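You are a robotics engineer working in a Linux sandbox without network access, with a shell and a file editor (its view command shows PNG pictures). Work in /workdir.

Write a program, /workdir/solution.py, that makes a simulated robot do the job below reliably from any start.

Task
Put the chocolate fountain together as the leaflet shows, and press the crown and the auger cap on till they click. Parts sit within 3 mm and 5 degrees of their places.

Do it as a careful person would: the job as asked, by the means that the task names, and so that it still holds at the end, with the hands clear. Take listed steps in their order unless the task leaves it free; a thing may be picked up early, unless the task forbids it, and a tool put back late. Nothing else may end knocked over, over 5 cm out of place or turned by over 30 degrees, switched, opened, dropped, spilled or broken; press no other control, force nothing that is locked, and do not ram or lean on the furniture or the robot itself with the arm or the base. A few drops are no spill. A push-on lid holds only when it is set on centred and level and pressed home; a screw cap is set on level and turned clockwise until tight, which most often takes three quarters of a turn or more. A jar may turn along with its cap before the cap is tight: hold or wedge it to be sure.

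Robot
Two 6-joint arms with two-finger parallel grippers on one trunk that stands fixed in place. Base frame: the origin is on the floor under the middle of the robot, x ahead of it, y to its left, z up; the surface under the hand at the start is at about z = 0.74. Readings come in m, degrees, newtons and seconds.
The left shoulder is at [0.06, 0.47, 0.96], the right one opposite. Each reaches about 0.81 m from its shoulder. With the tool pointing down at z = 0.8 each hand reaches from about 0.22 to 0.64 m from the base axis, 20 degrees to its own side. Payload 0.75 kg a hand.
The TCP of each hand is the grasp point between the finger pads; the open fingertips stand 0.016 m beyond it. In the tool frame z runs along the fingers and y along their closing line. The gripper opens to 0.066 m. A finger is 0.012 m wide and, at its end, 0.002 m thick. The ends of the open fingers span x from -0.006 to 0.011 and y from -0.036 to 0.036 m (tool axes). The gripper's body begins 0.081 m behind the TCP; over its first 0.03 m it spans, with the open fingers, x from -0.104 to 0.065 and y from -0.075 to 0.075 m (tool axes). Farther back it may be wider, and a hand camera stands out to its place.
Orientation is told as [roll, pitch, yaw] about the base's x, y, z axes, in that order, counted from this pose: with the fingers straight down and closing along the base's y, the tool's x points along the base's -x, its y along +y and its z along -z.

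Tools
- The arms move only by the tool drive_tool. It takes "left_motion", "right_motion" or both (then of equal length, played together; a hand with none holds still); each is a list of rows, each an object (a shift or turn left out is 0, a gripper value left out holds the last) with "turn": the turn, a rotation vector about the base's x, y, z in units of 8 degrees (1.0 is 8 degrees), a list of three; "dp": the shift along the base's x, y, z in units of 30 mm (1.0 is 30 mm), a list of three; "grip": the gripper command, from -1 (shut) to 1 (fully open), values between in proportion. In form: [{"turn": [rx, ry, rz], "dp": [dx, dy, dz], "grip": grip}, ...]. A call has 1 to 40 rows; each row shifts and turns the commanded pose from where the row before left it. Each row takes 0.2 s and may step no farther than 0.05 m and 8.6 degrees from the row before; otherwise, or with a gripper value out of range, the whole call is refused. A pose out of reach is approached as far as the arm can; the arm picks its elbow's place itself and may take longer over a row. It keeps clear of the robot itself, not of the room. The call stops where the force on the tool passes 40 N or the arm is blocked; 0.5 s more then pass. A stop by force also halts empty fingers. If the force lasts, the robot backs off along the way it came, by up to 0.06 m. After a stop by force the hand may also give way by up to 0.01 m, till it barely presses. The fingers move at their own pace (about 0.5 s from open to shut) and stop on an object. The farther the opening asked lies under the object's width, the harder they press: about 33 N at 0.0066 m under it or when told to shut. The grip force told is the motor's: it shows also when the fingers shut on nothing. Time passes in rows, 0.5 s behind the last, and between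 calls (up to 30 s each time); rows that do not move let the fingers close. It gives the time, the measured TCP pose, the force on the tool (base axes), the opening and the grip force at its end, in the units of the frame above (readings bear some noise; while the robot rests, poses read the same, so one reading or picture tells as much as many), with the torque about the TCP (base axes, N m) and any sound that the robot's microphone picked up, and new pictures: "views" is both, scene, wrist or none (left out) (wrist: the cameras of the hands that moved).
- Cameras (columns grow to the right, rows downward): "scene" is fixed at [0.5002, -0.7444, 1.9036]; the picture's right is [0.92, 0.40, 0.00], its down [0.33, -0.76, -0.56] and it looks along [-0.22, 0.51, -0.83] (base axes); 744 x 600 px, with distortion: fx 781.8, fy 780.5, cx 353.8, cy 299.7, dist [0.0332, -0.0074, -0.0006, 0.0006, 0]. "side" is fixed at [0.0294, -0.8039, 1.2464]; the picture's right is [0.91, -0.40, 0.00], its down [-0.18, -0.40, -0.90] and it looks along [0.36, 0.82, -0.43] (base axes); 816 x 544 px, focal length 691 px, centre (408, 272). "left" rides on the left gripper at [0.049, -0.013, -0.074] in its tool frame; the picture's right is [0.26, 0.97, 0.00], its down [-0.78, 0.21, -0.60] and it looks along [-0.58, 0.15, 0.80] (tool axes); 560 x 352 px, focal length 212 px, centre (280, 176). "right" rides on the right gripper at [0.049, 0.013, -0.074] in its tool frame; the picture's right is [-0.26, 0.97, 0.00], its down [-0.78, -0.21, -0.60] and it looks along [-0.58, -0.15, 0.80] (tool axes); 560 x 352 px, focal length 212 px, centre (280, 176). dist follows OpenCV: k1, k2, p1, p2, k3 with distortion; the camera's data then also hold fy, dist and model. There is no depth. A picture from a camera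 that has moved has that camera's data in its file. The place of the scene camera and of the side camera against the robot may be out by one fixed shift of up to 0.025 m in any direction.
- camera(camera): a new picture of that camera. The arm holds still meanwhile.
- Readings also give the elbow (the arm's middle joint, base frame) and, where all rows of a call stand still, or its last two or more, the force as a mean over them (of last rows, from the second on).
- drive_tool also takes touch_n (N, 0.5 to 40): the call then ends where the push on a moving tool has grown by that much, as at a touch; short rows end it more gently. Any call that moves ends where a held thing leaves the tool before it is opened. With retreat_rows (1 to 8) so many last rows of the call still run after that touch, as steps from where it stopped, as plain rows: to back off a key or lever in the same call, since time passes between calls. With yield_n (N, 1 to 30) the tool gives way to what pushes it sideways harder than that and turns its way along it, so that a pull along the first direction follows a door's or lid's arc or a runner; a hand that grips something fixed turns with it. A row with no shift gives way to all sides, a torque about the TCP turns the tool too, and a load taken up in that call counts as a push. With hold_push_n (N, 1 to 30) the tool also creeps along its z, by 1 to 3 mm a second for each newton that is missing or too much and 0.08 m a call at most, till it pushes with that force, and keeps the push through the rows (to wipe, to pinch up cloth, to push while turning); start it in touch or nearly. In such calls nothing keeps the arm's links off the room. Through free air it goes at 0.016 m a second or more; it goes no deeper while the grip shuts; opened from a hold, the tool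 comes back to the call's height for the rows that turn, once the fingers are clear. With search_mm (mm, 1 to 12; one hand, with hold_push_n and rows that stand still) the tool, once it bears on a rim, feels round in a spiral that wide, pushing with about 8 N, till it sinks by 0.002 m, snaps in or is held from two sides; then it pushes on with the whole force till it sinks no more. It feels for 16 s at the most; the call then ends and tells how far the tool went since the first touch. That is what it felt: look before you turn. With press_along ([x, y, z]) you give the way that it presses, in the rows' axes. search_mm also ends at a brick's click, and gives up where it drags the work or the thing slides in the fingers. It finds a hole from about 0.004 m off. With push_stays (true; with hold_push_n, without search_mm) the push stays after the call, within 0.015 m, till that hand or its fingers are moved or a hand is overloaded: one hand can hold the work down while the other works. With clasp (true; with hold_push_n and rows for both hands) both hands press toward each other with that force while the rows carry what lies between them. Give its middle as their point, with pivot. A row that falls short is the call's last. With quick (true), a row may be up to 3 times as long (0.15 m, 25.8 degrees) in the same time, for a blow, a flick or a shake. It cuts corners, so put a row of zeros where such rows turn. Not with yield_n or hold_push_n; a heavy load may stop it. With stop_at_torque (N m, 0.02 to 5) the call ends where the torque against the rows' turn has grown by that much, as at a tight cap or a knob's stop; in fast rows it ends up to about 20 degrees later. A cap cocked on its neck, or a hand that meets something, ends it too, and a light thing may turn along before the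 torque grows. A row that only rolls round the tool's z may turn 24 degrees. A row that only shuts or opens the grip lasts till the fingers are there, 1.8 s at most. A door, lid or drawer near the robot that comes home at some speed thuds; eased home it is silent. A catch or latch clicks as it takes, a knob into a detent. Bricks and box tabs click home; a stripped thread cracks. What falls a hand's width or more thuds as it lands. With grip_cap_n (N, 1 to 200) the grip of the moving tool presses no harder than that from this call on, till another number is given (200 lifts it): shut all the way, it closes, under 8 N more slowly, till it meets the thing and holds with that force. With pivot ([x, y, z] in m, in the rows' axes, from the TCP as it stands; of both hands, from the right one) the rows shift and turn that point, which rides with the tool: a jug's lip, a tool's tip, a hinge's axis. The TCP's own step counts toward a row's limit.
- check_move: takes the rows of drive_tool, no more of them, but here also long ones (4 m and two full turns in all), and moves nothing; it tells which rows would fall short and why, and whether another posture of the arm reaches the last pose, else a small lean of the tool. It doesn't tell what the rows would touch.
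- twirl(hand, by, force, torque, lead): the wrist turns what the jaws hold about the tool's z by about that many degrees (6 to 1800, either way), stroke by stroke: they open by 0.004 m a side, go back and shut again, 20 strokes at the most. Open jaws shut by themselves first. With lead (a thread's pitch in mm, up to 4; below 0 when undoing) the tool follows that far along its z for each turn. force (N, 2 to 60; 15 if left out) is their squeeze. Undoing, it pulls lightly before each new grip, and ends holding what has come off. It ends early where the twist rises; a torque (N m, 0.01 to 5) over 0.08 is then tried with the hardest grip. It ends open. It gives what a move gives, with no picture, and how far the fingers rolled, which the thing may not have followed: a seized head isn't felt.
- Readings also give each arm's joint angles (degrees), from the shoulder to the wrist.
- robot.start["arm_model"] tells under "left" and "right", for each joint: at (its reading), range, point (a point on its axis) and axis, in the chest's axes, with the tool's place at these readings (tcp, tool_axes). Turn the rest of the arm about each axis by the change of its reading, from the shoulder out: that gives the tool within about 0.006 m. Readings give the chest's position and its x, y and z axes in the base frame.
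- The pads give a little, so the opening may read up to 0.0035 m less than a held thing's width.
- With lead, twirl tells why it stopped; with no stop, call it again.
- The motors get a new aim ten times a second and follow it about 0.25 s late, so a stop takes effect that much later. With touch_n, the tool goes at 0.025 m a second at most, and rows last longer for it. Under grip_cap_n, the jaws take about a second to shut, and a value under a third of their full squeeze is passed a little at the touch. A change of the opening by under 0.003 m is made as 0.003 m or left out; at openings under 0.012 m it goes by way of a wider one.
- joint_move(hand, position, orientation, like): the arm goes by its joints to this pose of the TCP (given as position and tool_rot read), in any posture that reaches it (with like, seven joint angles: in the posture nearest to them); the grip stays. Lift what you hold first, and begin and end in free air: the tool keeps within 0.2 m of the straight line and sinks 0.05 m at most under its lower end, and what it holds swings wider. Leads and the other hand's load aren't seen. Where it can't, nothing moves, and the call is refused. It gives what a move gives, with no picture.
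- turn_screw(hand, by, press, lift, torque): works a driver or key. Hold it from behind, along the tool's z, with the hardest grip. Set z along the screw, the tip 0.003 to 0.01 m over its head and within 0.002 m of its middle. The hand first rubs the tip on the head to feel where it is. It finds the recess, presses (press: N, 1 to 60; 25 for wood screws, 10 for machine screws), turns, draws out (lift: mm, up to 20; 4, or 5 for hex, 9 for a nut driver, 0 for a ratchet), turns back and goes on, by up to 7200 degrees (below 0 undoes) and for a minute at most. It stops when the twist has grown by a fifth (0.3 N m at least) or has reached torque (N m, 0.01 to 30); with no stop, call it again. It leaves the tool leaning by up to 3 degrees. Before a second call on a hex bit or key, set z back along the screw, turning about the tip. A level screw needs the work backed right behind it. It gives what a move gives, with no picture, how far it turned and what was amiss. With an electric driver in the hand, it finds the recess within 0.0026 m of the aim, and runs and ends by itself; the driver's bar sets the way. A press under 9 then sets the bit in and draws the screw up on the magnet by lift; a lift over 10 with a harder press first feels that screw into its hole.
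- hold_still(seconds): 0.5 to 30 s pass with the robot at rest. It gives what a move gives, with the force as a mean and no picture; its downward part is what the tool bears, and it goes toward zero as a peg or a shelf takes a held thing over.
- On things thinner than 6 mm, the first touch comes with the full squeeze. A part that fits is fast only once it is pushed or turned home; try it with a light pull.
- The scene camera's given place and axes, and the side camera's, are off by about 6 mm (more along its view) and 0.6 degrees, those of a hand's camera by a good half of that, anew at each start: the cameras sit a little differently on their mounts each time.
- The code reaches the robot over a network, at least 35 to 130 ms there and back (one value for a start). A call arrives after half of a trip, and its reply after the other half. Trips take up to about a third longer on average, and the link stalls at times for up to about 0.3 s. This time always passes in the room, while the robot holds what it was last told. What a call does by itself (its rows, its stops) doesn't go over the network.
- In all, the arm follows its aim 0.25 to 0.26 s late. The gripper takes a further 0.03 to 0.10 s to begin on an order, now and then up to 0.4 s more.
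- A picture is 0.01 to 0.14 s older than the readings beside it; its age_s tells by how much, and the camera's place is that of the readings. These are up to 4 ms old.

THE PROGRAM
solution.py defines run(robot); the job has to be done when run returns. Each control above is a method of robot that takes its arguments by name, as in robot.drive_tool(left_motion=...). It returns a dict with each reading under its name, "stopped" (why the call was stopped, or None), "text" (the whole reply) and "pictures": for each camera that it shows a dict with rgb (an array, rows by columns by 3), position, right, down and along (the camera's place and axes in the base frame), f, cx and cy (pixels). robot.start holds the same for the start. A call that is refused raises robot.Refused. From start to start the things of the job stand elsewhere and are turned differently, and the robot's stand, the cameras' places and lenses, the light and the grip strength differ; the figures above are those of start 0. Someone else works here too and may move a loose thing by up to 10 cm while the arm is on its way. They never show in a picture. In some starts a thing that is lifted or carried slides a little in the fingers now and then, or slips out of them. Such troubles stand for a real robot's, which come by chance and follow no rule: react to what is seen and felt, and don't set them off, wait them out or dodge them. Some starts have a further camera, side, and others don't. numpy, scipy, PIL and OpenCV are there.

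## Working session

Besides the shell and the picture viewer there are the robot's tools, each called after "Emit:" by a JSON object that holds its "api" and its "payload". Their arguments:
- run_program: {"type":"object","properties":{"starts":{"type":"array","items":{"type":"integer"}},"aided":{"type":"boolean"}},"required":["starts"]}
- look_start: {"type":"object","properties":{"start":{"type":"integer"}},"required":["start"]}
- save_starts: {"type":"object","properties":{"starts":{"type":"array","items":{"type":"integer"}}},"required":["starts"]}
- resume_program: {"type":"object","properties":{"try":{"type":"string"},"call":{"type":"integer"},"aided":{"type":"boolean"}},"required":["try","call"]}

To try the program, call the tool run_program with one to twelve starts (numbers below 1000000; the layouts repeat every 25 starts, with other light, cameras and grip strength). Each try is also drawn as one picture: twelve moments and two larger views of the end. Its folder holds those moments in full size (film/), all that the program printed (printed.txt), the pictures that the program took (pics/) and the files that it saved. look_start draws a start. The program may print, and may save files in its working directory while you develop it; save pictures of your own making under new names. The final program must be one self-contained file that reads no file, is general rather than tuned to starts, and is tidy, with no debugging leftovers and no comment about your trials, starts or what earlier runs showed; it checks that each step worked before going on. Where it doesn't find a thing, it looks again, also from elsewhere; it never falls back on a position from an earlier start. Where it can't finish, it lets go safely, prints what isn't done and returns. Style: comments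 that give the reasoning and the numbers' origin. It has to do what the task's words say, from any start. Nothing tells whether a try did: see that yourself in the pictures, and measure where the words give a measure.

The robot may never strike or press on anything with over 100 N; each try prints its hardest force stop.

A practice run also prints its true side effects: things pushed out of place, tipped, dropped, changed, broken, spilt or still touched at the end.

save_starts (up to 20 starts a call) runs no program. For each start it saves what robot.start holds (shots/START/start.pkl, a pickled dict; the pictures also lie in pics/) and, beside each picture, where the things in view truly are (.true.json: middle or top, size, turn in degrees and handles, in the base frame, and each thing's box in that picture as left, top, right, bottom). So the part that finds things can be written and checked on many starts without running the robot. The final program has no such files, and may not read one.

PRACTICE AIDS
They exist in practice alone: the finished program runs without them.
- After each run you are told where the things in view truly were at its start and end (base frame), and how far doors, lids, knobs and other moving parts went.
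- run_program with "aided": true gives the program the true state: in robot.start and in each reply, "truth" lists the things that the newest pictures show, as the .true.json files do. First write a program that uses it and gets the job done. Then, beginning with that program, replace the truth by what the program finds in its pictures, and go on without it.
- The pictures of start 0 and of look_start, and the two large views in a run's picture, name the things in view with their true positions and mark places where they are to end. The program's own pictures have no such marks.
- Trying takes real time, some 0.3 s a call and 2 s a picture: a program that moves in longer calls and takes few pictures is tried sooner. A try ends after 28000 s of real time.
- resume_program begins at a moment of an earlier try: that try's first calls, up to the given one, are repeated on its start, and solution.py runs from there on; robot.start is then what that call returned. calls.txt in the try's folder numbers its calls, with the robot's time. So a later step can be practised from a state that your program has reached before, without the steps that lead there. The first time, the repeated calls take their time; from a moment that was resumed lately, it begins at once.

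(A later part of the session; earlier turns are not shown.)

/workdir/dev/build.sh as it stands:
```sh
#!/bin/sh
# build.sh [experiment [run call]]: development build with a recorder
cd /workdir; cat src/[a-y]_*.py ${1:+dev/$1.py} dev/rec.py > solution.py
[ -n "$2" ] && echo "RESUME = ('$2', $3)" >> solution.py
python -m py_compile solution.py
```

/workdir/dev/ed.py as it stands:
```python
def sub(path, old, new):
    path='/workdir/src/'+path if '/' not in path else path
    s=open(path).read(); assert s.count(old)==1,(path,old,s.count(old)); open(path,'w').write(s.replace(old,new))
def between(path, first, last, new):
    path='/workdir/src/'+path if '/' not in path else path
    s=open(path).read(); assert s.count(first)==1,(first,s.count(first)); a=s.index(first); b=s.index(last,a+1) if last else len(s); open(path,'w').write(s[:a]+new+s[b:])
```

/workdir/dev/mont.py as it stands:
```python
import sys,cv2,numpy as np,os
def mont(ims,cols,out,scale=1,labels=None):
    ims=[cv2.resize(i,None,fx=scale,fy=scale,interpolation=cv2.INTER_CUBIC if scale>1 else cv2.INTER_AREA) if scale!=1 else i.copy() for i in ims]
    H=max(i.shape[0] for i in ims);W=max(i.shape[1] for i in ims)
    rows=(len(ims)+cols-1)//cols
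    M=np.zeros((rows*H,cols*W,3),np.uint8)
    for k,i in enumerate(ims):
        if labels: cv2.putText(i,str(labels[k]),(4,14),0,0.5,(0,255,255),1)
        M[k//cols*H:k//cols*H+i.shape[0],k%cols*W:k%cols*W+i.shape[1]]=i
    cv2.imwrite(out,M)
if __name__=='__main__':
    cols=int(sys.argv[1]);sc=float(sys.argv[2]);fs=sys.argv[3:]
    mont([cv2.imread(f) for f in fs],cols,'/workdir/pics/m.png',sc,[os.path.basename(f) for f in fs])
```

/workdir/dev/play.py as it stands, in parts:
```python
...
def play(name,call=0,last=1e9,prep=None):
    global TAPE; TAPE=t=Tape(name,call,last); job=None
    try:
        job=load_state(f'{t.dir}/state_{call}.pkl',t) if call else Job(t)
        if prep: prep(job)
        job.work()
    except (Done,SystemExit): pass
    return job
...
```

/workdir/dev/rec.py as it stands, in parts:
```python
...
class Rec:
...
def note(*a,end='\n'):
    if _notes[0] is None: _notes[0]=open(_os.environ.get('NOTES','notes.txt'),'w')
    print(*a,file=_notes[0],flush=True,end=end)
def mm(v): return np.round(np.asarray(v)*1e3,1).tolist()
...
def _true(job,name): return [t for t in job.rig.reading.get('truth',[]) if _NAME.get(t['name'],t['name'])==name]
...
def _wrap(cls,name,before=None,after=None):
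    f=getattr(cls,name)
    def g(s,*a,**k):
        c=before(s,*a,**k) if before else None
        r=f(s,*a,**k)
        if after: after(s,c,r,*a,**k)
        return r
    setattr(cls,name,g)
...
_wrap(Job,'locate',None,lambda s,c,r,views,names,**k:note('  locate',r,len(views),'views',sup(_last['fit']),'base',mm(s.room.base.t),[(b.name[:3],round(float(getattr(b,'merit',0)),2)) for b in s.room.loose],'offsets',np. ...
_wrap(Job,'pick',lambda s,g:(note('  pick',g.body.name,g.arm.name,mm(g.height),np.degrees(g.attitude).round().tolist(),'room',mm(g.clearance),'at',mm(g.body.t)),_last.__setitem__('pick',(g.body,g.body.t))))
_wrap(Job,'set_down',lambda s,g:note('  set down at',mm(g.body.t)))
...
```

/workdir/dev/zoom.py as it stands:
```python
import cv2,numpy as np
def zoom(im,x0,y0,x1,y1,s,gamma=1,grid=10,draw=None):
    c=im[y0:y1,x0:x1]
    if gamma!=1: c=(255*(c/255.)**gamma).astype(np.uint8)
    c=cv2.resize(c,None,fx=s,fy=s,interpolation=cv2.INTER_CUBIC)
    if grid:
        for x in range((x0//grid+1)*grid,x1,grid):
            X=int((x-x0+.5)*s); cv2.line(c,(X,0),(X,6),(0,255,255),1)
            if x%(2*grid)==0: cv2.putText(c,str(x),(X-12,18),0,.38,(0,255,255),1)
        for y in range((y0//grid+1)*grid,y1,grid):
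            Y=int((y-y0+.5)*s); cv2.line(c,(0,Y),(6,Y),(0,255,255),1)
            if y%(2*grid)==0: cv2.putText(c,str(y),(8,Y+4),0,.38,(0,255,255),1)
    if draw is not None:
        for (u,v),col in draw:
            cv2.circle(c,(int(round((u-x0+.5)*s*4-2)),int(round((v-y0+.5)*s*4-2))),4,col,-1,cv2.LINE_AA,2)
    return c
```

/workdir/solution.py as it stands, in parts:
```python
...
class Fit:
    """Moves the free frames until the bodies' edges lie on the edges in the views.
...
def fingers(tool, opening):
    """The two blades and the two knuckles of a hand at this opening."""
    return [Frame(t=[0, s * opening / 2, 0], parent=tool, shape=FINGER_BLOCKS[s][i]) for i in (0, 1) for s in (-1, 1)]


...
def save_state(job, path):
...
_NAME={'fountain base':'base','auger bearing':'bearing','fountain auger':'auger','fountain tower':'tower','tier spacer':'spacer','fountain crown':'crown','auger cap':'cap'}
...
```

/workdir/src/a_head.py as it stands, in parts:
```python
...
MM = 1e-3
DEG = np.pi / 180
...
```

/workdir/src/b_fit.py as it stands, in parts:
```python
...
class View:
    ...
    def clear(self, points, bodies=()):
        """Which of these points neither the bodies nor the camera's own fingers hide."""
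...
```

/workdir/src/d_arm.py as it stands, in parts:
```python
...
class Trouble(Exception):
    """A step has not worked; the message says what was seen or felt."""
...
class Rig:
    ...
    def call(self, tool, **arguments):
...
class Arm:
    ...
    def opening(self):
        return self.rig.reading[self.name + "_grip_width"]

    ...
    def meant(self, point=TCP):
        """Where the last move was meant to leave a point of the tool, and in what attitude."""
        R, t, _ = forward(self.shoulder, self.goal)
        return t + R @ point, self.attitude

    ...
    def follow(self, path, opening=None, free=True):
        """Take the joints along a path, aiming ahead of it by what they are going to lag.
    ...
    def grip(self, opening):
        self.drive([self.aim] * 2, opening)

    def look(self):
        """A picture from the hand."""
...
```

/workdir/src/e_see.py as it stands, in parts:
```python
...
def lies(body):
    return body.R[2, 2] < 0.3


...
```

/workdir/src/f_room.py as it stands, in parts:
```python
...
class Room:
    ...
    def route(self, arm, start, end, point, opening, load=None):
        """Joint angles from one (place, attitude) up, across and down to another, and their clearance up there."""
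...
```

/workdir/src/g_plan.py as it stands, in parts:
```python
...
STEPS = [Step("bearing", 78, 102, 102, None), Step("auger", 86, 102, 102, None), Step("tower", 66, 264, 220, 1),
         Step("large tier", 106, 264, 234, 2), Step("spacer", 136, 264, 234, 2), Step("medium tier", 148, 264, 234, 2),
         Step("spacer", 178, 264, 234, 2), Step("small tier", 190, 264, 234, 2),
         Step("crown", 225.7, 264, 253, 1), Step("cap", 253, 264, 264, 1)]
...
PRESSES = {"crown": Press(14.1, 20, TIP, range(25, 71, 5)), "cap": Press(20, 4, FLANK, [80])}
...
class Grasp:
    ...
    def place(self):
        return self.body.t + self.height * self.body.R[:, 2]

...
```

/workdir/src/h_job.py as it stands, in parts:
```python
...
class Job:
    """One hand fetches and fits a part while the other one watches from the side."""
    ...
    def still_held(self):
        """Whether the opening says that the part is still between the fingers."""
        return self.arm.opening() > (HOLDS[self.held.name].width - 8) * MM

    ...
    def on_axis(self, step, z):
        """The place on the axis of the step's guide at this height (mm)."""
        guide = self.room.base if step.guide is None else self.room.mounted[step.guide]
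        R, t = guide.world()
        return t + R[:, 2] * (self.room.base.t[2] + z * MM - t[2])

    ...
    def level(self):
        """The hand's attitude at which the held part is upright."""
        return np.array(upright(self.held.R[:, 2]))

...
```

```bash
cd /workdir && cat > dev/e11.py <<'EOF'

STEPS[:] = [STEPS[i] for i in (0, 1, 2, 9)]; PRESSES.clear()
_thread = Job.thread; _dropped = set()
def _thr(self, step):
    if self.done not in _dropped and self.done > 0:
        _dropped.add(self.done); rs = np.random.RandomState(int(self.rig.reading['time_s'] * 10)); arm = self.arm
        path, _ = self.room.route(arm, arm.meant(self.held.t), (self.on_axis(step, step.over + 12), self.level()), self.held.t, arm.opening(), self.held)
        k = rs.randint(1, 7)
        arm.follow(path[:k])
        try: arm.follow(path[k:k + 3], arm.opening() + 12 * MM)
        except Trouble: pass
        arm.attitude = arm.attitude * [1, 1, 0]
        arm.grip(0); arm.look(); self.rig.call('hold_still', seconds=3); self.rig.call('camera', camera='scene')
        note('  DROPPED', k, mm(arm.opening()), [(t['centre'], t.get('tilt'), t['yaw']) for t in _true(self, step.name)])
        if not self.still_held(): raise Trouble('test drop')
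    _thread(self, step)
Job.thread = _thr
EOF
PYTHONPATH=dev python - <<'EOF'
from ed import *
sub('/workdir/dev/rec.py','''_wrap(Job,'pick',lambda s,g:(note('  pick',g.body.name,g.arm.name,mm(g.height),np.degrees(g.attitude).round().tolist(),'room',mm(g.clearance),'at',mm(g.body.t)),_last.__setitem__('pick',(g.body,g.body.t))))''',
'''_wrap(Job,'approach',lambda s,g:(note('  pick',g.body.name,g.arm.name,mm(g.height),np.degrees(g.attitude).round().tolist(),'room',mm(g.clearance),'at',mm(g.body.t),'LIES'*int(lies(g.body))),g.place(),g.body.R)[1:],lambda s,c,r,g:note('  hover moved',mm(g.place()-c[0]),'%.0f deg'%(np.arccos(min(1,c[1][:,2]@g.body.R[:,2]))/DEG),'merit %.2f'%_last['merit'],r))
_fa=find_again
def find_again(*a): _last['merit']=m=_fa(*a); return m''')
EOF
sh dev/build.sh e11
```

```text
(no output)
```

Emit:
{"api": "run_program", "payload": {"starts": [1,7,8,12,21,23], "aided": true}}

```text
start 1: the program ran to its end; ended at 1271 s after 709 calls; force stops 0; side effects: cf tower on the floor; picture: runs/033_start1/film.png
truly, at the start (base frame, m): fountain base middle [0.459, -0.06, 0.791], turned -92.0 degrees; auger bearing middle [0.338, -0.167, 0.744], turned 102.0 degrees; fountain auger middle [0.5, 0.133, 0.829], turned -60.0 degrees; fountain tower middle [0.38, 0.084, 0.824], turned 166.0 degrees; large tier middle [0.495, -0.235, 0.755], turned -90.0 degrees; tier spacer middle [0.426, 0.183, 0.746], turned 27.0 degrees; medium tier middle [0.367, -0.309, 0.755], turned 68.0 degrees; tier spacer middle [0.338, -0.433, 0.746], turned -22.0 degrees; small tier middle [0.346, 0.279, 0.755], turned -115.0 degrees; fountain crown middle [0.506, -0.394, 0.751], turned -172.0 degrees; auger cap middle [0.329, 0.118, 0.75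], turned -90.0 degrees; leaflet middle [0.669, -0.285, 0.873], turned -90.0 degrees
truly, at the end (base frame, m): fountain base middle [0.459, -0.06, 0.791], turned -92.0 degrees; auger bearing middle [0.459, -0.059, 0.822], turned 100.0 degrees; fountain auger middle [0.459, -0.061, 0.915], turned -115.0 degrees; fountain tower middle [0.452, -0.074, 0.027], turned 158.0 degrees; large tier middle [0.495, -0.235, 0.755], turned -90.0 degrees; tier spacer middle [0.426, 0.183, 0.746], turned 27.0 degrees; medium tier middle [0.367, -0.309, 0.755], turned 68.0 degrees; tier spacer middle [0.338, -0.433, 0.746], turned -22.0 degrees; small tier middle [0.346, 0.279, 0.755], turned -115.0 degrees; fountain crown middle [0.506, -0.394, 0.751], turned -172.0 degrees; auger cap middle [0.329, 0.118, 0.75], turned -90.0 degrees; carousel post middle [0.564, -0.551, 0.819], turned -90.0 degrees; carousel spindle middle [0.564, -0.62, 0.832], turned -90.0 degrees
Step 2: test drop.
Step 3: test drop.
Step 3: the tower is not where it was.
Step 3: the tower is not where it was.
Step 3: the tower is not where it was.
Step 3: the tower is not where it was.
Step 3: the tower is not where it was.
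Step 3: the tower is not to be seen.
Step 3: the tower is not where it was.
Not done: tower, cap.

start 7: the program ran to its end; ended at 750 s after 478 calls; force stops 0; side effects: none; picture: runs/033_start7/film.png
truly, at the start (base frame, m): fountain base middle [0.43, 0.03, 0.791], turned -88.0 degrees; auger bearing middle [0.337, 0.331, 0.744], turned -35.0 degrees; fountain auger middle [0.413, 0.214, 0.829], turned -95.0 degrees; fountain tower middle [0.407, 0.306, 0.824], turned 100.0 degrees; large tier middle [0.462, -0.137, 0.755], turned -94.0 degrees; tier spacer middle [0.312, 0.167, 0.746], turned 88.0 degrees; medium tier middle [0.359, -0.273, 0.755], turned 154.0 degrees; tier spacer middle [0.282, -0.101, 0.746], turned -163.0 degrees; small tier middle [0.453, 0.422, 0.755], turned 122.0 degrees; fountain crown middle [0.376, -0.379, 0.751], turned 78.0 degrees; auger cap middle [0.273, 0.107, 0.75], turned 106.0 degrees; leaflet middle [0.626, 0.265, 0.873], turned 90.0 degrees; leaflet middle [0.657, -0.196, 0.873], turned -91.0 degrees
truly, at the end (base frame, m): fountain base middle [0.43, 0.03, 0.791], turned -88.0 degrees; auger bearing middle [0.43, 0.03, 0.822], turned -59.0 degrees; fountain auger middle [0.459, 0.306, 0.754], turned -31.0 degrees; fountain tower middle [0.407, 0.306, 0.824], turned 100.0 degrees; large tier middle [0.462, -0.137, 0.755], turned -94.0 degrees; tier spacer middle [0.312, 0.167, 0.746], turned 88.0 degrees; medium tier middle [0.359, -0.273, 0.755], turned 154.0 degrees; tier spacer middle [0.282, -0.101, 0.746], turned -163.0 degrees; small tier middle [0.453, 0.422, 0.755], turned 122.0 degrees; fountain crown middle [0.376, -0.379, 0.751], turned 78.0 degrees; auger cap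 middle [0.273, 0.107, 0.75], turned 106.0 degrees; carousel post middle [0.514, -0.451, 0.819], turned -90.0 degrees; carousel spindle middle [0.514, -0.52, 0.832], turned -90.0 degrees; carousel post middle [0.514, -0.589, 0.819], turned -90.0 degrees; carousel candle middle [0.566, -0.451, 0.778], turned -90.0 degrees; carousel candle middle [0.566, -0.497, 0.778], turned -90.0 degrees
Step 2: test drop.
Step 2: no hand can get at the auger.
Step 2: no hand can get at the auger.
Step 2: no hand can get at the auger.
Step 2: no hand can get at the auger.
Step 2: no hand can get at the auger.
Step 2: no hand can get at the auger.
Step 2: no hand can get at the auger.
Not done: auger, tower, cap.

start 8: the program ran to its end; ended at 560 s after 362 calls; force stops 0; side effects: none; picture: runs/033_start8/film.png
truly, at the start (base frame, m): fountain base middle [0.435, 0.05, 0.791], turned -90.0 degrees; auger bearing middle [0.308, 0.082, 0.744], turned 163.0 degrees; fountain auger middle [0.414, 0.169, 0.829], turned -68.0 degrees; fountain tower middle [0.348, 0.42, 0.824], turned -10.0 degrees; large tier middle [0.459, -0.118, 0.755], turned -82.0 degrees; tier spacer middle [0.441, 0.288, 0.746], turned -103.0 degrees; medium tier middle [0.33, -0.23, 0.755], turned -90.0 degrees; tier spacer middle [0.3, -0.137, 0.746], turned 72.0 degrees; small tier middle [0.431, 0.415, 0.755], turned -4.0 degrees; fountain crown middle [0.493, -0.292, 0.751], turned 153.0 degrees; auger cap middle [0.336, -0.325, 0.75], turned 85.0 degrees; leaflet middle [0.626, 0.265, 0.873], turned 90.0 degrees; leaflet middle [0.655, -0.172, 0.873], turned -86.0 degrees; carousel post middle [0.514, -0.451, 0.819], turned -90.0 degrees
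truly, at the end (base frame, m): fountain base middle [0.435, 0.05, 0.791], turned -90.0 degrees; auger bearing middle [0.436, 0.05, 0.822], turned 167.0 degrees; fountain auger middle [0.435, 0.05, 0.915], turned -105.0 degrees; fountain tower middle [0.435, 0.049, 0.89], turned 30.0 degrees; large tier middle [0.459, -0.118, 0.755], turned -82.0 degrees; tier spacer middle [0.441, 0.288, 0.746], turned -103.0 degrees; medium tier middle [0.33, -0.23, 0.755], turned -90.0 degrees; tier spacer middle [0.3, -0.137, 0.746], turned 72.0 degrees; small tier middle [0.431, 0.415, 0.755], turned -4.0 degrees; fountain crown middle [0.493, -0.292, 0.751], turned 153.0 degrees; auger cap middle [0.435, 0.049, 1.003], turned 112.0 degrees; carousel post middle [0.514, -0.451, 0.819], turned -90.0 degrees; carousel spindle middle [0.514, -0.52, 0.832], turned -90.0 degrees; carousel post middle [0.514, -0.589, 0.819], turned -90.0 degrees; carousel candle middle [0.566, -0.451, 0.778], turned -90.0 degrees; carousel candle middle [0.566, -0.497, 0.778], turned -90.0 degrees
Step 2: test drop.
Step 3: test drop.
Step 4: test drop.

start 12: the program ran to its end; ended at 1073 s after 661 calls; force stops 2, the hardest at 40 N; side effects: cf tower on the floor; py leaflet was pushed out of place; picture: runs/033_start12/film.png
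truly, at the start (base frame, m): fountain base middle [0.421, -0.008, 0.791], turned -98.0 degrees; auger bearing middle [0.339, -0.218, 0.744], turned 157.0 degrees; fountain auger middle [0.465, 0.18, 0.829], turned -60.0 degrees; fountain tower middle [0.439, 0.37, 0.824], turned 10.0 degrees; large tier middle [0.452, -0.207, 0.755], turned -81.0 degrees; tier spacer middle [0.359, 0.145, 0.746], turned 50.0 degrees; medium tier middle [0.322, -0.314, 0.755], turned -101.0 degrees; tier spacer middle [0.284, -0.147, 0.746], turned 86.0 degrees; small tier middle [0.446, 0.269, 0.755], turned -78.0 degrees; fountain crown middle [0.479, -0.355, 0.751], turned -122.0 degrees; auger cap middle [0.264, 0.053, 0.75], turned -14.0 degrees; leaflet middle [0.642, -0.228, 0.873], turned -92.0 degrees; leaflet middle [0.626, 0.215, 0.873], turned 90.0 degrees
truly, at the end (base frame, m): fountain base middle [0.421, -0.008, 0.791], turned -98.0 degrees; auger bearing middle [0.421, -0.007, 0.822], turned 165.0 degrees; fountain auger middle [0.421, -0.008, 0.915], turned -106.0 degrees; fountain tower middle [0.541, 0.267, 0.021], turned -146.0 degrees; large tier middle [0.452, -0.207, 0.755], turned -81.0 degrees; tier spacer middle [0.359, 0.145, 0.746], turned 50.0 degrees; medium tier middle [0.322, -0.314, 0.755], turned -101.0 degrees; tier spacer middle [0.284, -0.147, 0.746], turned 86.0 degrees; small tier middle [0.446, 0.269, 0.755], turned -78.0 degrees; fountain crown middle [0.479, -0.355, 0.751], turned -122.0 degrees; auger cap middle [0.264, 0.053, 0.75], turned -14.0 degrees; carousel post middle [0.514, -0.499, 0.819], turned -90.0 degrees; carousel spindle middle [0.513, -0.565, 0.833], turned -92.0 degrees; carousel post middle [0.513, -0.637,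 0.819], turned -90.0 degrees; carousel candle middle [0.566, -0.499, 0.778], turned -90.0 degrees; carousel candle middle [0.566, -0.545, 0.778], turned -90.0 degrees
Step 2: test drop.
Step 3: test drop.
Step 3: the right arm was stopped (stopped in row 34 (right hand): the force on the tool passed its limit at 40 N (the readings are from after the stop); the commanded pose is now the measured one).
Step 3: the right arm was stopped (stopped in row 4 (right hand): the force on the tool passed its limit at 40 N (the readings are from after the stop); the commanded pose is now the measured one).
Step 3: the tower is not where it was.
Step 3: the tower is not to be seen.
Step 3: the tower is not where it was.
Step 3: the tower is not where it was.
Step 3: the tower is not where it was.
Not done: tower, cap.

start 21: the program ran to its end; ended at 1289 s after 733 calls; force stops 0; side effects: none; picture: runs/033_start21/film.png
truly, at the start (base frame, m): fountain base middle [0.517, 0.024, 0.791], turned -86.0 degrees; auger bearing middle [0.366, 0.023, 0.744], turned -10.0 degrees; fountain auger middle [0.536, 0.151, 0.829], turned -124.0 degrees; fountain tower middle [0.566, 0.301, 0.824], turned 102.0 degrees; large tier middle [0.545, -0.163, 0.755], turned -90.0 degrees; tier spacer middle [0.409, 0.177, 0.746], turned 154.0 degrees; medium tier middle [0.412, -0.311, 0.755], turned 89.0 degrees; tier spacer middle [0.391, -0.185, 0.746], turned 131.0 degrees; small tier middle [0.486, 0.332, 0.755], turned -83.0 degrees; fountain crown middle [0.533, -0.313, 0.751], turned -34.0 degrees; auger cap middle [0.366, 0.066, 0.75], turned -11.0 degrees
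truly, at the end (base frame, m): fountain base middle [0.517, 0.024, 0.791], turned -86.0 degrees; auger bearing middle [0.518, 0.024, 0.822], turned 20.0 degrees; fountain auger middle [0.518, 0.024, 0.915], turned -149.0 degrees; fountain tower middle [0.497, 0.189, 0.761], turned 150.0 degrees; large tier middle [0.545, -0.163, 0.755], turned -90.0 degrees; tier spacer middle [0.409, 0.177, 0.746], turned 154.0 degrees; medium tier middle [0.412, -0.311, 0.755], turned 89.0 degrees; tier spacer middle [0.391, -0.185, 0.746], turned 131.0 degrees; small tier middle [0.486, 0.332, 0.755], turned -83.0 degrees; fountain crown middle [0.533, -0.313, 0.751], turned -34.0 degrees; auger cap middle [0.366, 0.066, 0.75], turned -11.0 degrees; carousel post middle [0.614, -0.501, 0.819], turned -90.0 degrees
Step 2: test drop.
Step 3: test drop.
Step 3: the tower is not to be seen.
Step 3: the tower is not to be seen.
Step 3: the tower is not to be seen.
Step 3: the tower is not to be seen.
Step 3: the tower is not to be seen.
Step 3: the tower is not where it was.
Step 3: the tower is not to be seen.
Not done: tower, cap.

start 23: the program ran to its end; ended at 867 s after 578 calls; force stops 0; side effects: none; picture: runs/033_start23/film.png
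truly, at the start (base frame, m): fountain base middle [0.415, 0.029, 0.791], turned -87.0 degrees; auger bearing middle [0.54, 0.242, 0.744], turned 41.0 degrees; fountain auger middle [0.437, 0.161, 0.829], turned -121.0 degrees; fountain tower middle [0.498, 0.411, 0.824], turned -179.0 degrees; large tier middle [0.509, -0.16, 0.755], turned -93.0 degrees; tier spacer middle [0.512, 0.314, 0.746], turned -45.0 degrees; medium tier middle [0.357, -0.25, 0.755], turned -87.0 degrees; tier spacer middle [0.322, 0.172, 0.746], turned -2.0 degrees; small tier middle [0.381, 0.309, 0.755], turned 140.0 degrees; fountain crown middle [0.535, -0.28, 0.751], turned -82.0 degrees; auger cap middle [0.316, -0.151, 0.75], turned 97.0 degrees; leaflet middle [0.676, 0.265, 0.873], turned 90.0 degrees; leaflet middle [0.703, -0.185, 0.873], turned -85.0 degrees; carousel post middle [0.564, -0.451, 0.819], turned -90.0 degrees
truly, at the end (base frame, m): fountain base middle [0.415, 0.029, 0.791], turned -87.0 degrees; fountain auger middle [0.414, 0.029, 0.915], turned -127.0 degrees; fountain tower middle [0.415, 0.029, 0.89], turned 87.0 degrees; large tier middle [0.509, -0.16, 0.755], turned -93.0 degrees; tier spacer middle [0.546, 0.284, 0.746], turned -59.0 degrees; medium tier middle [0.357, -0.25, 0.755], turned -87.0 degrees; tier spacer middle [0.322, 0.172, 0.746], turned -2.0 degrees; small tier middle [0.373, 0.302, 0.755], turned 140.0 degrees; fountain crown middle [0.535, -0.28, 0.751], turned -82.0 degrees; auger cap middle [0.414, 0.029, 1.003], turned 37.0 degrees; carousel post middle [0.564, -0.451, 0.819], turned -90.0 degrees; carousel spindle middle [0.564, -0.52, 0.832], turned -90.0 degrees; carousel post middle [0.564, -0.589, 0.819], turned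 -90.0 degrees; leaflet middle [0.35, -0.769, 0.873], turned 99.0 degrees; carousel candle middle [0.616, -0.451, 0.778], turned -90.0 degrees
Step 2: test drop.
Step 3: test drop.
Step 3: the tower is not where it was.
Step 3: the tower is not where it was.
Step 3: the fingers didn't close well on the tower.
Step 4: test drop.
```

```bash
cd /workdir && for s in 1 7 8 12 21 23; do echo "#### $s"; grep -h "DROPPED\|TROUBLE\|  pick\|hover moved\|!!\|^==" runs/033_start$s/notes.txt | sed -n '/DROPPED/,$p' | cut -c1-140 | head -24; done
```

```text
#### 1
  DROPPED 6 0.0 [([0.503, 0.134, 0.829], 0, -68.0)]
  TROUBLE test drop 0.43/114
== [call 151] t=227 auger
  pick auger left 120.0 [40.0, 0.0, 30.0] room 14.5 at [504.5, 128.4, 740.0] 
  hover moved [4.0, -0.5, 2.4] 0 deg merit 0.57 True
== [call 176] t=286 tower
  pick tower right 110.0 [45.0, 0.0, 0.0] room 35.6 at [381.1, 80.3, 740.0] 
  hover moved [0.3, -0.6, 1.4] 0 deg merit 0.64 True
  !! drive_tool None thud, thud
  !! drive_tool None thud
  DROPPED 4 0.0 [([0.452, -0.074, 0.027], 92, 158.0)]
  TROUBLE test drop 0.50/91
== [call 258] t=407 tower
  pick tower left 110.0 [40.0, 0.0, 0.0] room 36.4 at [449.5, -55.0, 966.4] 
  TROUBLE the tower is not where it was 0.20/165
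== [call 331] t=545 tower
  pick tower left 110.0 [50.0, 0.0, 0.0] room 41.2 at [457.7, -51.5, 966.9] 
  TROUBLE the tower is not where it was 0.28/101
== [call 404] t=674 tower
  pick tower right 90.0 [40.0, 0.0, -15.0] room 22.0 at [458.9, -51.6, 965.9] 
  TROUBLE the tower is not where it was 0.33/154
== [call 477] t=808 tower
  pick tower left 90.0 [40.0, 0.0, 15.0] room 22.9 at [447.4, -53.1, 966.4] 
  TROUBLE the tower is not where it was 0.18/168
#### 7
  DROPPED 2 0.0 [([0.459, 0.306, 0.754], 90, -31.0)]
  TROUBLE test drop 0.36/98
== [call 174] t=224 auger
  TROUBLE no hand can get at the auger 0.75/8149
== [call 238] t=335 auger
  TROUBLE no hand can get at the auger 0.75/8182
== [call 302] t=447 auger
  TROUBLE no hand can get at the auger 0.76/6780
== [call 338] t=511 auger
  TROUBLE no hand can get at the auger 0.75/4801
== [call 374] t=564 auger
  TROUBLE no hand can get at the auger 0.75/4790
== [call 438] t=664 auger
  TROUBLE no hand can get at the auger 0.75/8187
== [call 474] t=726 auger
  TROUBLE no hand can get at the auger 0.75/4811
#### 8
  DROPPED 4 0.0 [([0.413, 0.169, 0.829], 0, -68.0)]
  TROUBLE test drop 0.41/104
== [call 124] t=175 auger
  pick auger left 120.0 [40.0, 0.0, 30.0] room 28.6 at [411.8, 171.4, 740.0] 
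  hover moved [-0.4, -0.1, 1.8] 0 deg merit 0.60 True
== [call 148] t=222 tower
  pick tower left 90.0 [45.0, 0.0, -45.0] room 13.1 at [345.6, 423.8, 740.0] 
  hover moved [-0.5, -2.8, 1.1] 0 deg merit 0.72 True
  !! drive_tool None thud
  DROPPED 5 0.0 [([0.345, 0.294, 0.761], 92, 0.0)]
  TROUBLE test drop 0.56/83
== [call 231] t=341 tower
  pick tower left 100.8 [-47.0, -0.0, -56.0] room 12.0 at [332.7, 380.8, 761.9] LIES
  hover moved [10.9, 0.2, 0.1] 2 deg merit 0.58 True
== [call 269] t=425 cap
  pick cap right 15.0 [40.0, 0.0, 0.0] room 20.5 at [338.1, -322.5, 740.0] 
  hover moved [-1.3, 0.5, 0.4] 1 deg merit 0.88 True
  !! drive_tool None thud
  DROPPED 6 0.0 [([0.334, -0.325, 0.75], 0, 85.0)]
  TROUBLE test drop 0.87/61
== [call 330] t=502 cap
  pick cap right 15.0 [40.0, 0.0, 0.0] room 19.5 at [337.0, -322.3, 740.0] 
  hover moved [-2.5, 1.0, 0.0] 0 deg merit 0.87 True
#### 12
  DROPPED 2 0.0 [([0.465, 0.182, 0.829], 0, -59.0)]
  TROUBLE test drop 0.52/105
== [call 122] t=159 auger
  pick auger left 100.0 [40.0, 0.0, 30.0] room 27.6 at [470.1, 179.7, 740.0] 
  hover moved [-1.1, 1.3, -0.1] 0 deg merit 0.69 True
== [call 144] t=201 tower
  pick tower left 110.0 [45.0, 0.0, 0.0] room 27.5 at [444.2, 368.9, 740.0] 
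  hover moved [-0.6, 1.1, 1.8] 0 deg merit 0.83 True
  !! drive_tool None thud, thud
  !! drive_tool None thud
  DROPPED 2 0.0 [([0.541, 0.267, 0.021], 92, -146.0)]
  TROUBLE test drop 0.57/95
== [call 233] t=316 tower
  pick tower right 75.6 [-35.0, -0.0, 32.0] room 27.2 at [231.1, -624.3, 759.6] LIES
  !! drive_tool stopped in row 34 (right hand): the force on the tool passed its limit at 40 N (the readings are from after the stop); the c
  TROUBLE the right arm was stopped (stopped in row 34 (right hand): the force on the tool passed its limit at 40 N (the readings are from a
== [call 300] t=430 tower
  pick tower right 100.8 [-47.0, 21.0, 44.0] room 12.4 at [231.1, -624.3, 759.6] LIES
  !! drive_tool stopped in row 4 (right hand): the force on the tool passed its limit at 40 N (the readings are from after the stop); the co
  TROUBLE the right arm was stopped (stopped in row 4 (right hand): the force on the tool passed its limit at 40 N (the readings are from af
== [call 368] t=548 tower
  pick tower right 75.6 [-15.0, -0.0, 32.0] room 43.3 at [231.1, -624.3, 759.6] LIES
  TROUBLE the tower is not where it was 0.05/171
== [call 435] t=657 tower
#### 21
  DROPPED 3 0.0 [([0.537, 0.152, 0.829], 0, -124.0)]
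  TROUBLE test drop 0.42/159
== [call 172] t=269 auger
  pick auger left 120.0 [40.0, 0.0, 15.0] room 33.2 at [542.0, 148.9, 740.0] 
  hover moved [0.3, 1.0, 2.4] 1 deg merit 0.60 True
== [call 194] t=322 tower
  pick tower left 110.0 [60.0, 0.0, 0.0] room 12.4 at [572.0, 297.1, 740.0] 
  hover moved [1.5, -0.8, 0.1] 0 deg merit 0.84 True
  !! drive_tool None thud
  DROPPED 5 0.0 [([0.497, 0.189, 0.761], 92, 150.0)]
  TROUBLE test drop 0.52/94
== [call 286] t=448 tower
  TROUBLE the tower is not to be seen 0.19/295
== [call 358] t=579 tower
  TROUBLE the tower is not to be seen 0.17/314
== [call 430] t=706 tower
  TROUBLE the tower is not to be seen 0.20/292
== [call 502] t=835 tower
  TROUBLE the tower is not to be seen 0.18/304
== [call 574] t=966 tower
  TROUBLE the tower is not to be seen 0.17/308
== [call 646] t=1100 tower
  pick tower left 90.0 [50.0, 0.0, 0.0] room 32.5 at [508.3, 8.5, 965.4] 
  TROUBLE the tower is not where it was 0.24/167
#### 23
  DROPPED 6 0.0 [([0.438, 0.16, 0.829], 0, -129.0)]
  TROUBLE test drop 0.42/100
== [call 136] t=169 auger
  pick auger left 120.0 [40.0, 0.0, -15.0] room 41.7 at [438.6, 156.9, 740.0] 
  hover moved [-0.2, 0.2, -0.5] 1 deg merit 0.70 True
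== [call 160] t=216 tower
  pick tower left 90.0 [45.0, 0.0, 0.0] room 23.9 at [503.1, 405.5, 740.0] 
  hover moved [-0.6, 1.5, -0.0] 0 deg merit 0.84 True
  !! drive_tool None thud
  DROPPED 4 0.0 [([0.476, 0.269, 0.761], 92, -42.0)]
  TROUBLE test drop 0.42/115
== [call 251] t=332 tower
  pick tower right 100.8 [-7.0, -0.0, 16.0] room 20.9 at [282.7, -575.2, 760.4] LIES
  TROUBLE the tower is not where it was 0.22/88
== [call 318] t=443 tower
  pick tower right 90.0 [50.0, 0.0, 0.0] room 33.5 at [427.5, 18.9, 968.3] 
  TROUBLE the tower is not where it was 0.28/139
== [call 391] t=571 tower
  pick tower left 100.8 [-45.0, -0.0, -104.0] room 14.6 at [528.6, 334.0, 763.6] LIES
  hover moved [4.6, -4.8, 10.1] 5 deg merit 0.38 True
  TROUBLE the fingers didn't close well on the tower 0.33/120
== [call 438] t=652 tower
  pick tower left 100.8 [-47.0, -0.0, -106.0] room 12.5 at [527.6, 336.2, 762.6] LIES
  hover moved [-3.4, 0.9, 9.6] 3 deg merit 0.36 True
```

```bash
cd /workdir && cat > dev/lie1.py <<'EOF'
"""dump the surveys that follow a drop: lie1.py run -> /tmp/lie/run_k.pkl"""
import sys,os
run_=sys.argv[1]
os.environ['SOL']=f'/workdir/runs/{run_}/solution.py'; os.environ['NOTES']='/dev/null'
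exec(open('/workdir/dev/play.py').read())
Fit.__init__=_init
os.makedirs('/tmp/lie',exist_ok=True)
old=Job.locate; n=[0]; seen={}
def grab(s,views,names,thorough):
    T=None
    for l in TAPE.L[:TAPE.i+1]:
        for t in l[2].get('truth',[]):
            if _NAME.get(t['name'])==STEPS[s.done].name: T=t
    key=s.done,thorough; seen[key]=seen.get(key,0)+1
    if T and T.get('tilt',0)>20 and seen[key]<=2:
        pics=[p for l in TAPE.L[1:TAPE.i+1] if l[0]=='camera' for p in l[2]['pictures'].values()][-len(views):]
        save_state(s,f'/tmp/lie/{run_}_{n[0]}.state')
        pickle.dump(dict(pics=pics,views=[(v.arm.name,v.tool.R,v.tool.t,v.read,v.fingers[1].t[1]*2) for v in views],names=names,truth=T,thorough=thorough),open(f'/tmp/lie/{run_}_{n[0]}.pkl','wb')); n[0]+=1
        print(run_,n[0],len(views),T,flush=True)
    if n[0]>=3 or seen[key]>2: raise Done
    return old(s,views,names,thorough)
Job.locate=grab
play(run_)
EOF
export OMP_NUM_THREADS=1 OPENBLAS_NUM_THREADS=1
echo 1 7 8 12 21 23 | tr ' ' '\n' | timeout 570 xargs -P2 -I{} python dev/lie1.py 033_start{} 2>&1 | grep -v "^Step" | cut -c1-220
```

```text
Traceback (most recent call last):
  File "/workdir/dev/lie1.py", line 23, in <module>
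    play(run_)
    ~~~~^^^^^^
  File "<string>", line 56, in play
  File "solution.py", line 2022, in work
    self.survey()
    ~~~~~~~~~~~^^
  File "solution.py", line 1612, in survey
    if self.locate(views, names, thorough=stops is SECOND_LOOK):
       ~~~~~~~~~~~^^^^^^^^^^^^^^^^^^^^^^^^^^^^^^^^^^^^^^^^^^^^^
  File "/workdir/dev/lie1.py", line 21, in grab
    return old(s,views,names,thorough)
  File "solution.py", line 2131, in g
    if after: after(s,c,r,*a,**k)
              ~~~~~^^^^^^^^^^^^^^
TypeError: <lambda>() takes 5 positional arguments but 6 were given
Traceback (most recent call last):
  File "/workdir/dev/lie1.py", line 23, in <module>
    play(run_)
    ~~~~^^^^^^
  File "<string>", line 56, in play
  File "solution.py", line 2022, in work
    self.survey()
    ~~~~~~~~~~~^^
  File "solution.py", line 1612, in survey
    if self.locate(views, names, thorough=stops is SECOND_LOOK):
       ~~~~~~~~~~~^^^^^^^^^^^^^^^^^^^^^^^^^^^^^^^^^^^^^^^^^^^^^
  File "/workdir/dev/lie1.py", line 21, in grab
    return old(s,views,names,thorough)
  File "solution.py", line 2131, in g
    if after: after(s,c,r,*a,**k)
              ~~~~~^^^^^^^^^^^^^^
TypeError: <lambda>() takes 5 positional arguments but 6 were given
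Traceback (most recent call last):
  File "/workdir/dev/lie1.py", line 23, in <module>
    play(run_)
    ~~~~^^^^^^
  File "<string>", line 56, in play
  File "solution.py", line 2022, in work
    self.survey()
    ~~~~~~~~~~~^^
  File "solution.py", line 1612, in survey
    if self.locate(views, names, thorough=stops is SECOND_LOOK):
       ~~~~~~~~~~~^^^^^^^^^^^^^^^^^^^^^^^^^^^^^^^^^^^^^^^^^^^^^
  File "/workdir/dev/lie1.py", line 21, in grab
    return old(s,views,names,thorough)
  File "solution.py", line 2131, in g
    if after: after(s,c,r,*a,**k)
              ~~~~~^^^^^^^^^^^^^^
TypeError: <lambda>() takes 5 positional arguments but 6 were given
Traceback (most recent call last):
  File "/workdir/dev/lie1.py", line 23, in <module>
    play(run_)
    ~~~~^^^^^^
  File "<string>", line 56, in play
  File "solution.py", line 2022, in work
    self.survey()
    ~~~~~~~~~~~^^
  File "solution.py", line 1612, in survey
    if self.locate(views, names, thorough=stops is SECOND_LOOK):
       ~~~~~~~~~~~^^^^^^^^^^^^^^^^^^^^^^^^^^^^^^^^^^^^^^^^^^^^^
  File "/workdir/dev/lie1.py", line 21, in grab
    return old(s,views,names,thorough)
  File "solution.py", line 2131, in g
    if after: after(s,c,r,*a,**k)
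              ~~~~~^^^^^^^^^^^^^^
TypeError: <lambda>() takes 5 positional arguments but 6 were given
Traceback (most recent call last):
  File "/workdir/dev/lie1.py", line 23, in <module>
    play(run_)
    ~~~~^^^^^^
  File "<string>", line 56, in play
  File "solution.py", line 2022, in work
    self.survey()
    ~~~~~~~~~~~^^
  File "solution.py", line 1612, in survey
    if self.locate(views, names, thorough=stops is SECOND_LOOK):
       ~~~~~~~~~~~^^^^^^^^^^^^^^^^^^^^^^^^^^^^^^^^^^^^^^^^^^^^^
  File "/workdir/dev/lie1.py", line 21, in grab
    return old(s,views,names,thorough)
  File "solution.py", line 2131, in g
    if after: after(s,c,r,*a,**k)
              ~~~~~^^^^^^^^^^^^^^
TypeError: <lambda>() takes 5 positional arguments but 6 were given
Traceback (most recent call last):
  File "/workdir/dev/lie1.py", line 23, in <module>
    play(run_)
    ~~~~^^^^^^
  File "<string>", line 56, in play
  File "solution.py", line 2022, in work
    self.survey()
    ~~~~~~~~~~~^^
  File "solution.py", line 1612, in survey
    if self.locate(views, names, thorough=stops is SECOND_LOOK):
       ~~~~~~~~~~~^^^^^^^^^^^^^^^^^^^^^^^^^^^^^^^^^^^^^^^^^^^^^
  File "/workdir/dev/lie1.py", line 21, in grab
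    return old(s,views,names,thorough)
  File "solution.py", line 2131, in g
    if after: after(s,c,r,*a,**k)
              ~~~~~^^^^^^^^^^^^^^
TypeError: <lambda>() takes 5 positional arguments but 6 were given
```

```bash
cd /workdir && sed -i 's/return old(s,views,names,thorough)/return old(s,views,names,thorough=thorough)/' dev/lie1.py
export OMP_NUM_THREADS=1 OPENBLAS_NUM_THREADS=1
echo 1 7 8 12 21 23 | tr ' ' '\n' | timeout 570 xargs -P2 -I{} python dev/lie1.py 033_start{} 2>&1 | grep -v "^Step" | cut -c1-200 | tail -30
```

```text
033_start7 1 14 {'name': 'fountain auger', 'centre': [0.459, 0.306, 0.754], 'size': [0.027, 0.027, 0.178], 'yaw': -31.0, 'tilt': 90, 'foot_top_z': [0.735, 0.772]}
033_start7 2 26 {'name': 'fountain auger', 'centre': [0.459, 0.306, 0.754], 'size': [0.027, 0.027, 0.178], 'yaw': -31.0, 'tilt': 90, 'foot_top_z': [0.735, 0.772]}
033_start1 1 14 {'name': 'fountain tower', 'centre': [0.452, -0.074, 0.027], 'size': [0.044, 0.044, 0.168], 'yaw': 158.0, 'tilt': 92, 'foot_top_z': [-0.005, 0.059]}
033_start7 3 14 {'name': 'fountain auger', 'centre': [0.459, 0.306, 0.754], 'size': [0.027, 0.027, 0.178], 'yaw': -31.0, 'tilt': 90, 'foot_top_z': [0.735, 0.772]}
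033_start1 2 26 {'name': 'fountain tower', 'centre': [0.452, -0.074, 0.027], 'size': [0.044, 0.044, 0.168], 'yaw': 158.0, 'tilt': 92, 'foot_top_z': [-0.005, 0.059]}
033_start8 1 14 {'name': 'fountain tower', 'centre': [0.345, 0.294, 0.761], 'size': [0.044, 0.044, 0.168], 'yaw': 0.0, 'tilt': 92, 'foot_top_z': [0.733, 0.789]}
033_start8 2 26 {'name': 'fountain tower', 'centre': [0.345, 0.294, 0.761], 'size': [0.044, 0.044, 0.168], 'yaw': 0.0, 'tilt': 92, 'foot_top_z': [0.733, 0.789]}
033_start1 3 14 {'name': 'fountain tower', 'centre': [0.452, -0.074, 0.027], 'size': [0.044, 0.044, 0.168], 'yaw': 158.0, 'tilt': 92, 'foot_top_z': [-0.005, 0.059]}
033_start12 1 14 {'name': 'fountain tower', 'centre': [0.541, 0.267, 0.021], 'size': [0.044, 0.044, 0.168], 'yaw': -146.0, 'tilt': 92, 'foot_top_z': [-0.011, 0.052]}
033_start12 2 26 {'name': 'fountain tower', 'centre': [0.541, 0.267, 0.021], 'size': [0.044, 0.044, 0.168], 'yaw': -146.0, 'tilt': 92, 'foot_top_z': [-0.011, 0.052]}
033_start12 3 14 {'name': 'fountain tower', 'centre': [0.541, 0.267, 0.021], 'size': [0.044, 0.044, 0.168], 'yaw': -146.0, 'tilt': 92, 'foot_top_z': [-0.011, 0.052]}
033_start23 1 14 {'name': 'fountain tower', 'centre': [0.476, 0.269, 0.761], 'size': [0.044, 0.044, 0.168], 'yaw': -42.0, 'tilt': 92, 'foot_top_z': [0.734, 0.787]}
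033_start23 2 26 {'name': 'fountain tower', 'centre': [0.476, 0.269, 0.761], 'size': [0.044, 0.044, 0.168], 'yaw': -42.0, 'tilt': 92, 'foot_top_z': [0.734, 0.787]}
033_start21 1 14 {'name': 'fountain tower', 'centre': [0.497, 0.189, 0.761], 'size': [0.044, 0.044, 0.168], 'yaw': 150.0, 'tilt': 92, 'foot_top_z': [0.727, 0.794]}
033_start21 2 26 {'name': 'fountain tower', 'centre': [0.497, 0.189, 0.761], 'size': [0.044, 0.044, 0.168], 'yaw': 150.0, 'tilt': 92, 'foot_top_z': [0.727, 0.794]}
033_start23 3 14 {'name': 'fountain tower', 'centre': [0.476, 0.269, 0.761], 'size': [0.044, 0.044, 0.168], 'yaw': -42.0, 'tilt': 92, 'foot_top_z': [0.734, 0.787]}
033_start21 3 14 {'name': 'fountain tower', 'centre': [0.497, 0.189, 0.761], 'size': [0.044, 0.044, 0.168], 'yaw': 150.0, 'tilt': 92, 'foot_top_z': [0.727, 0.794]}
```

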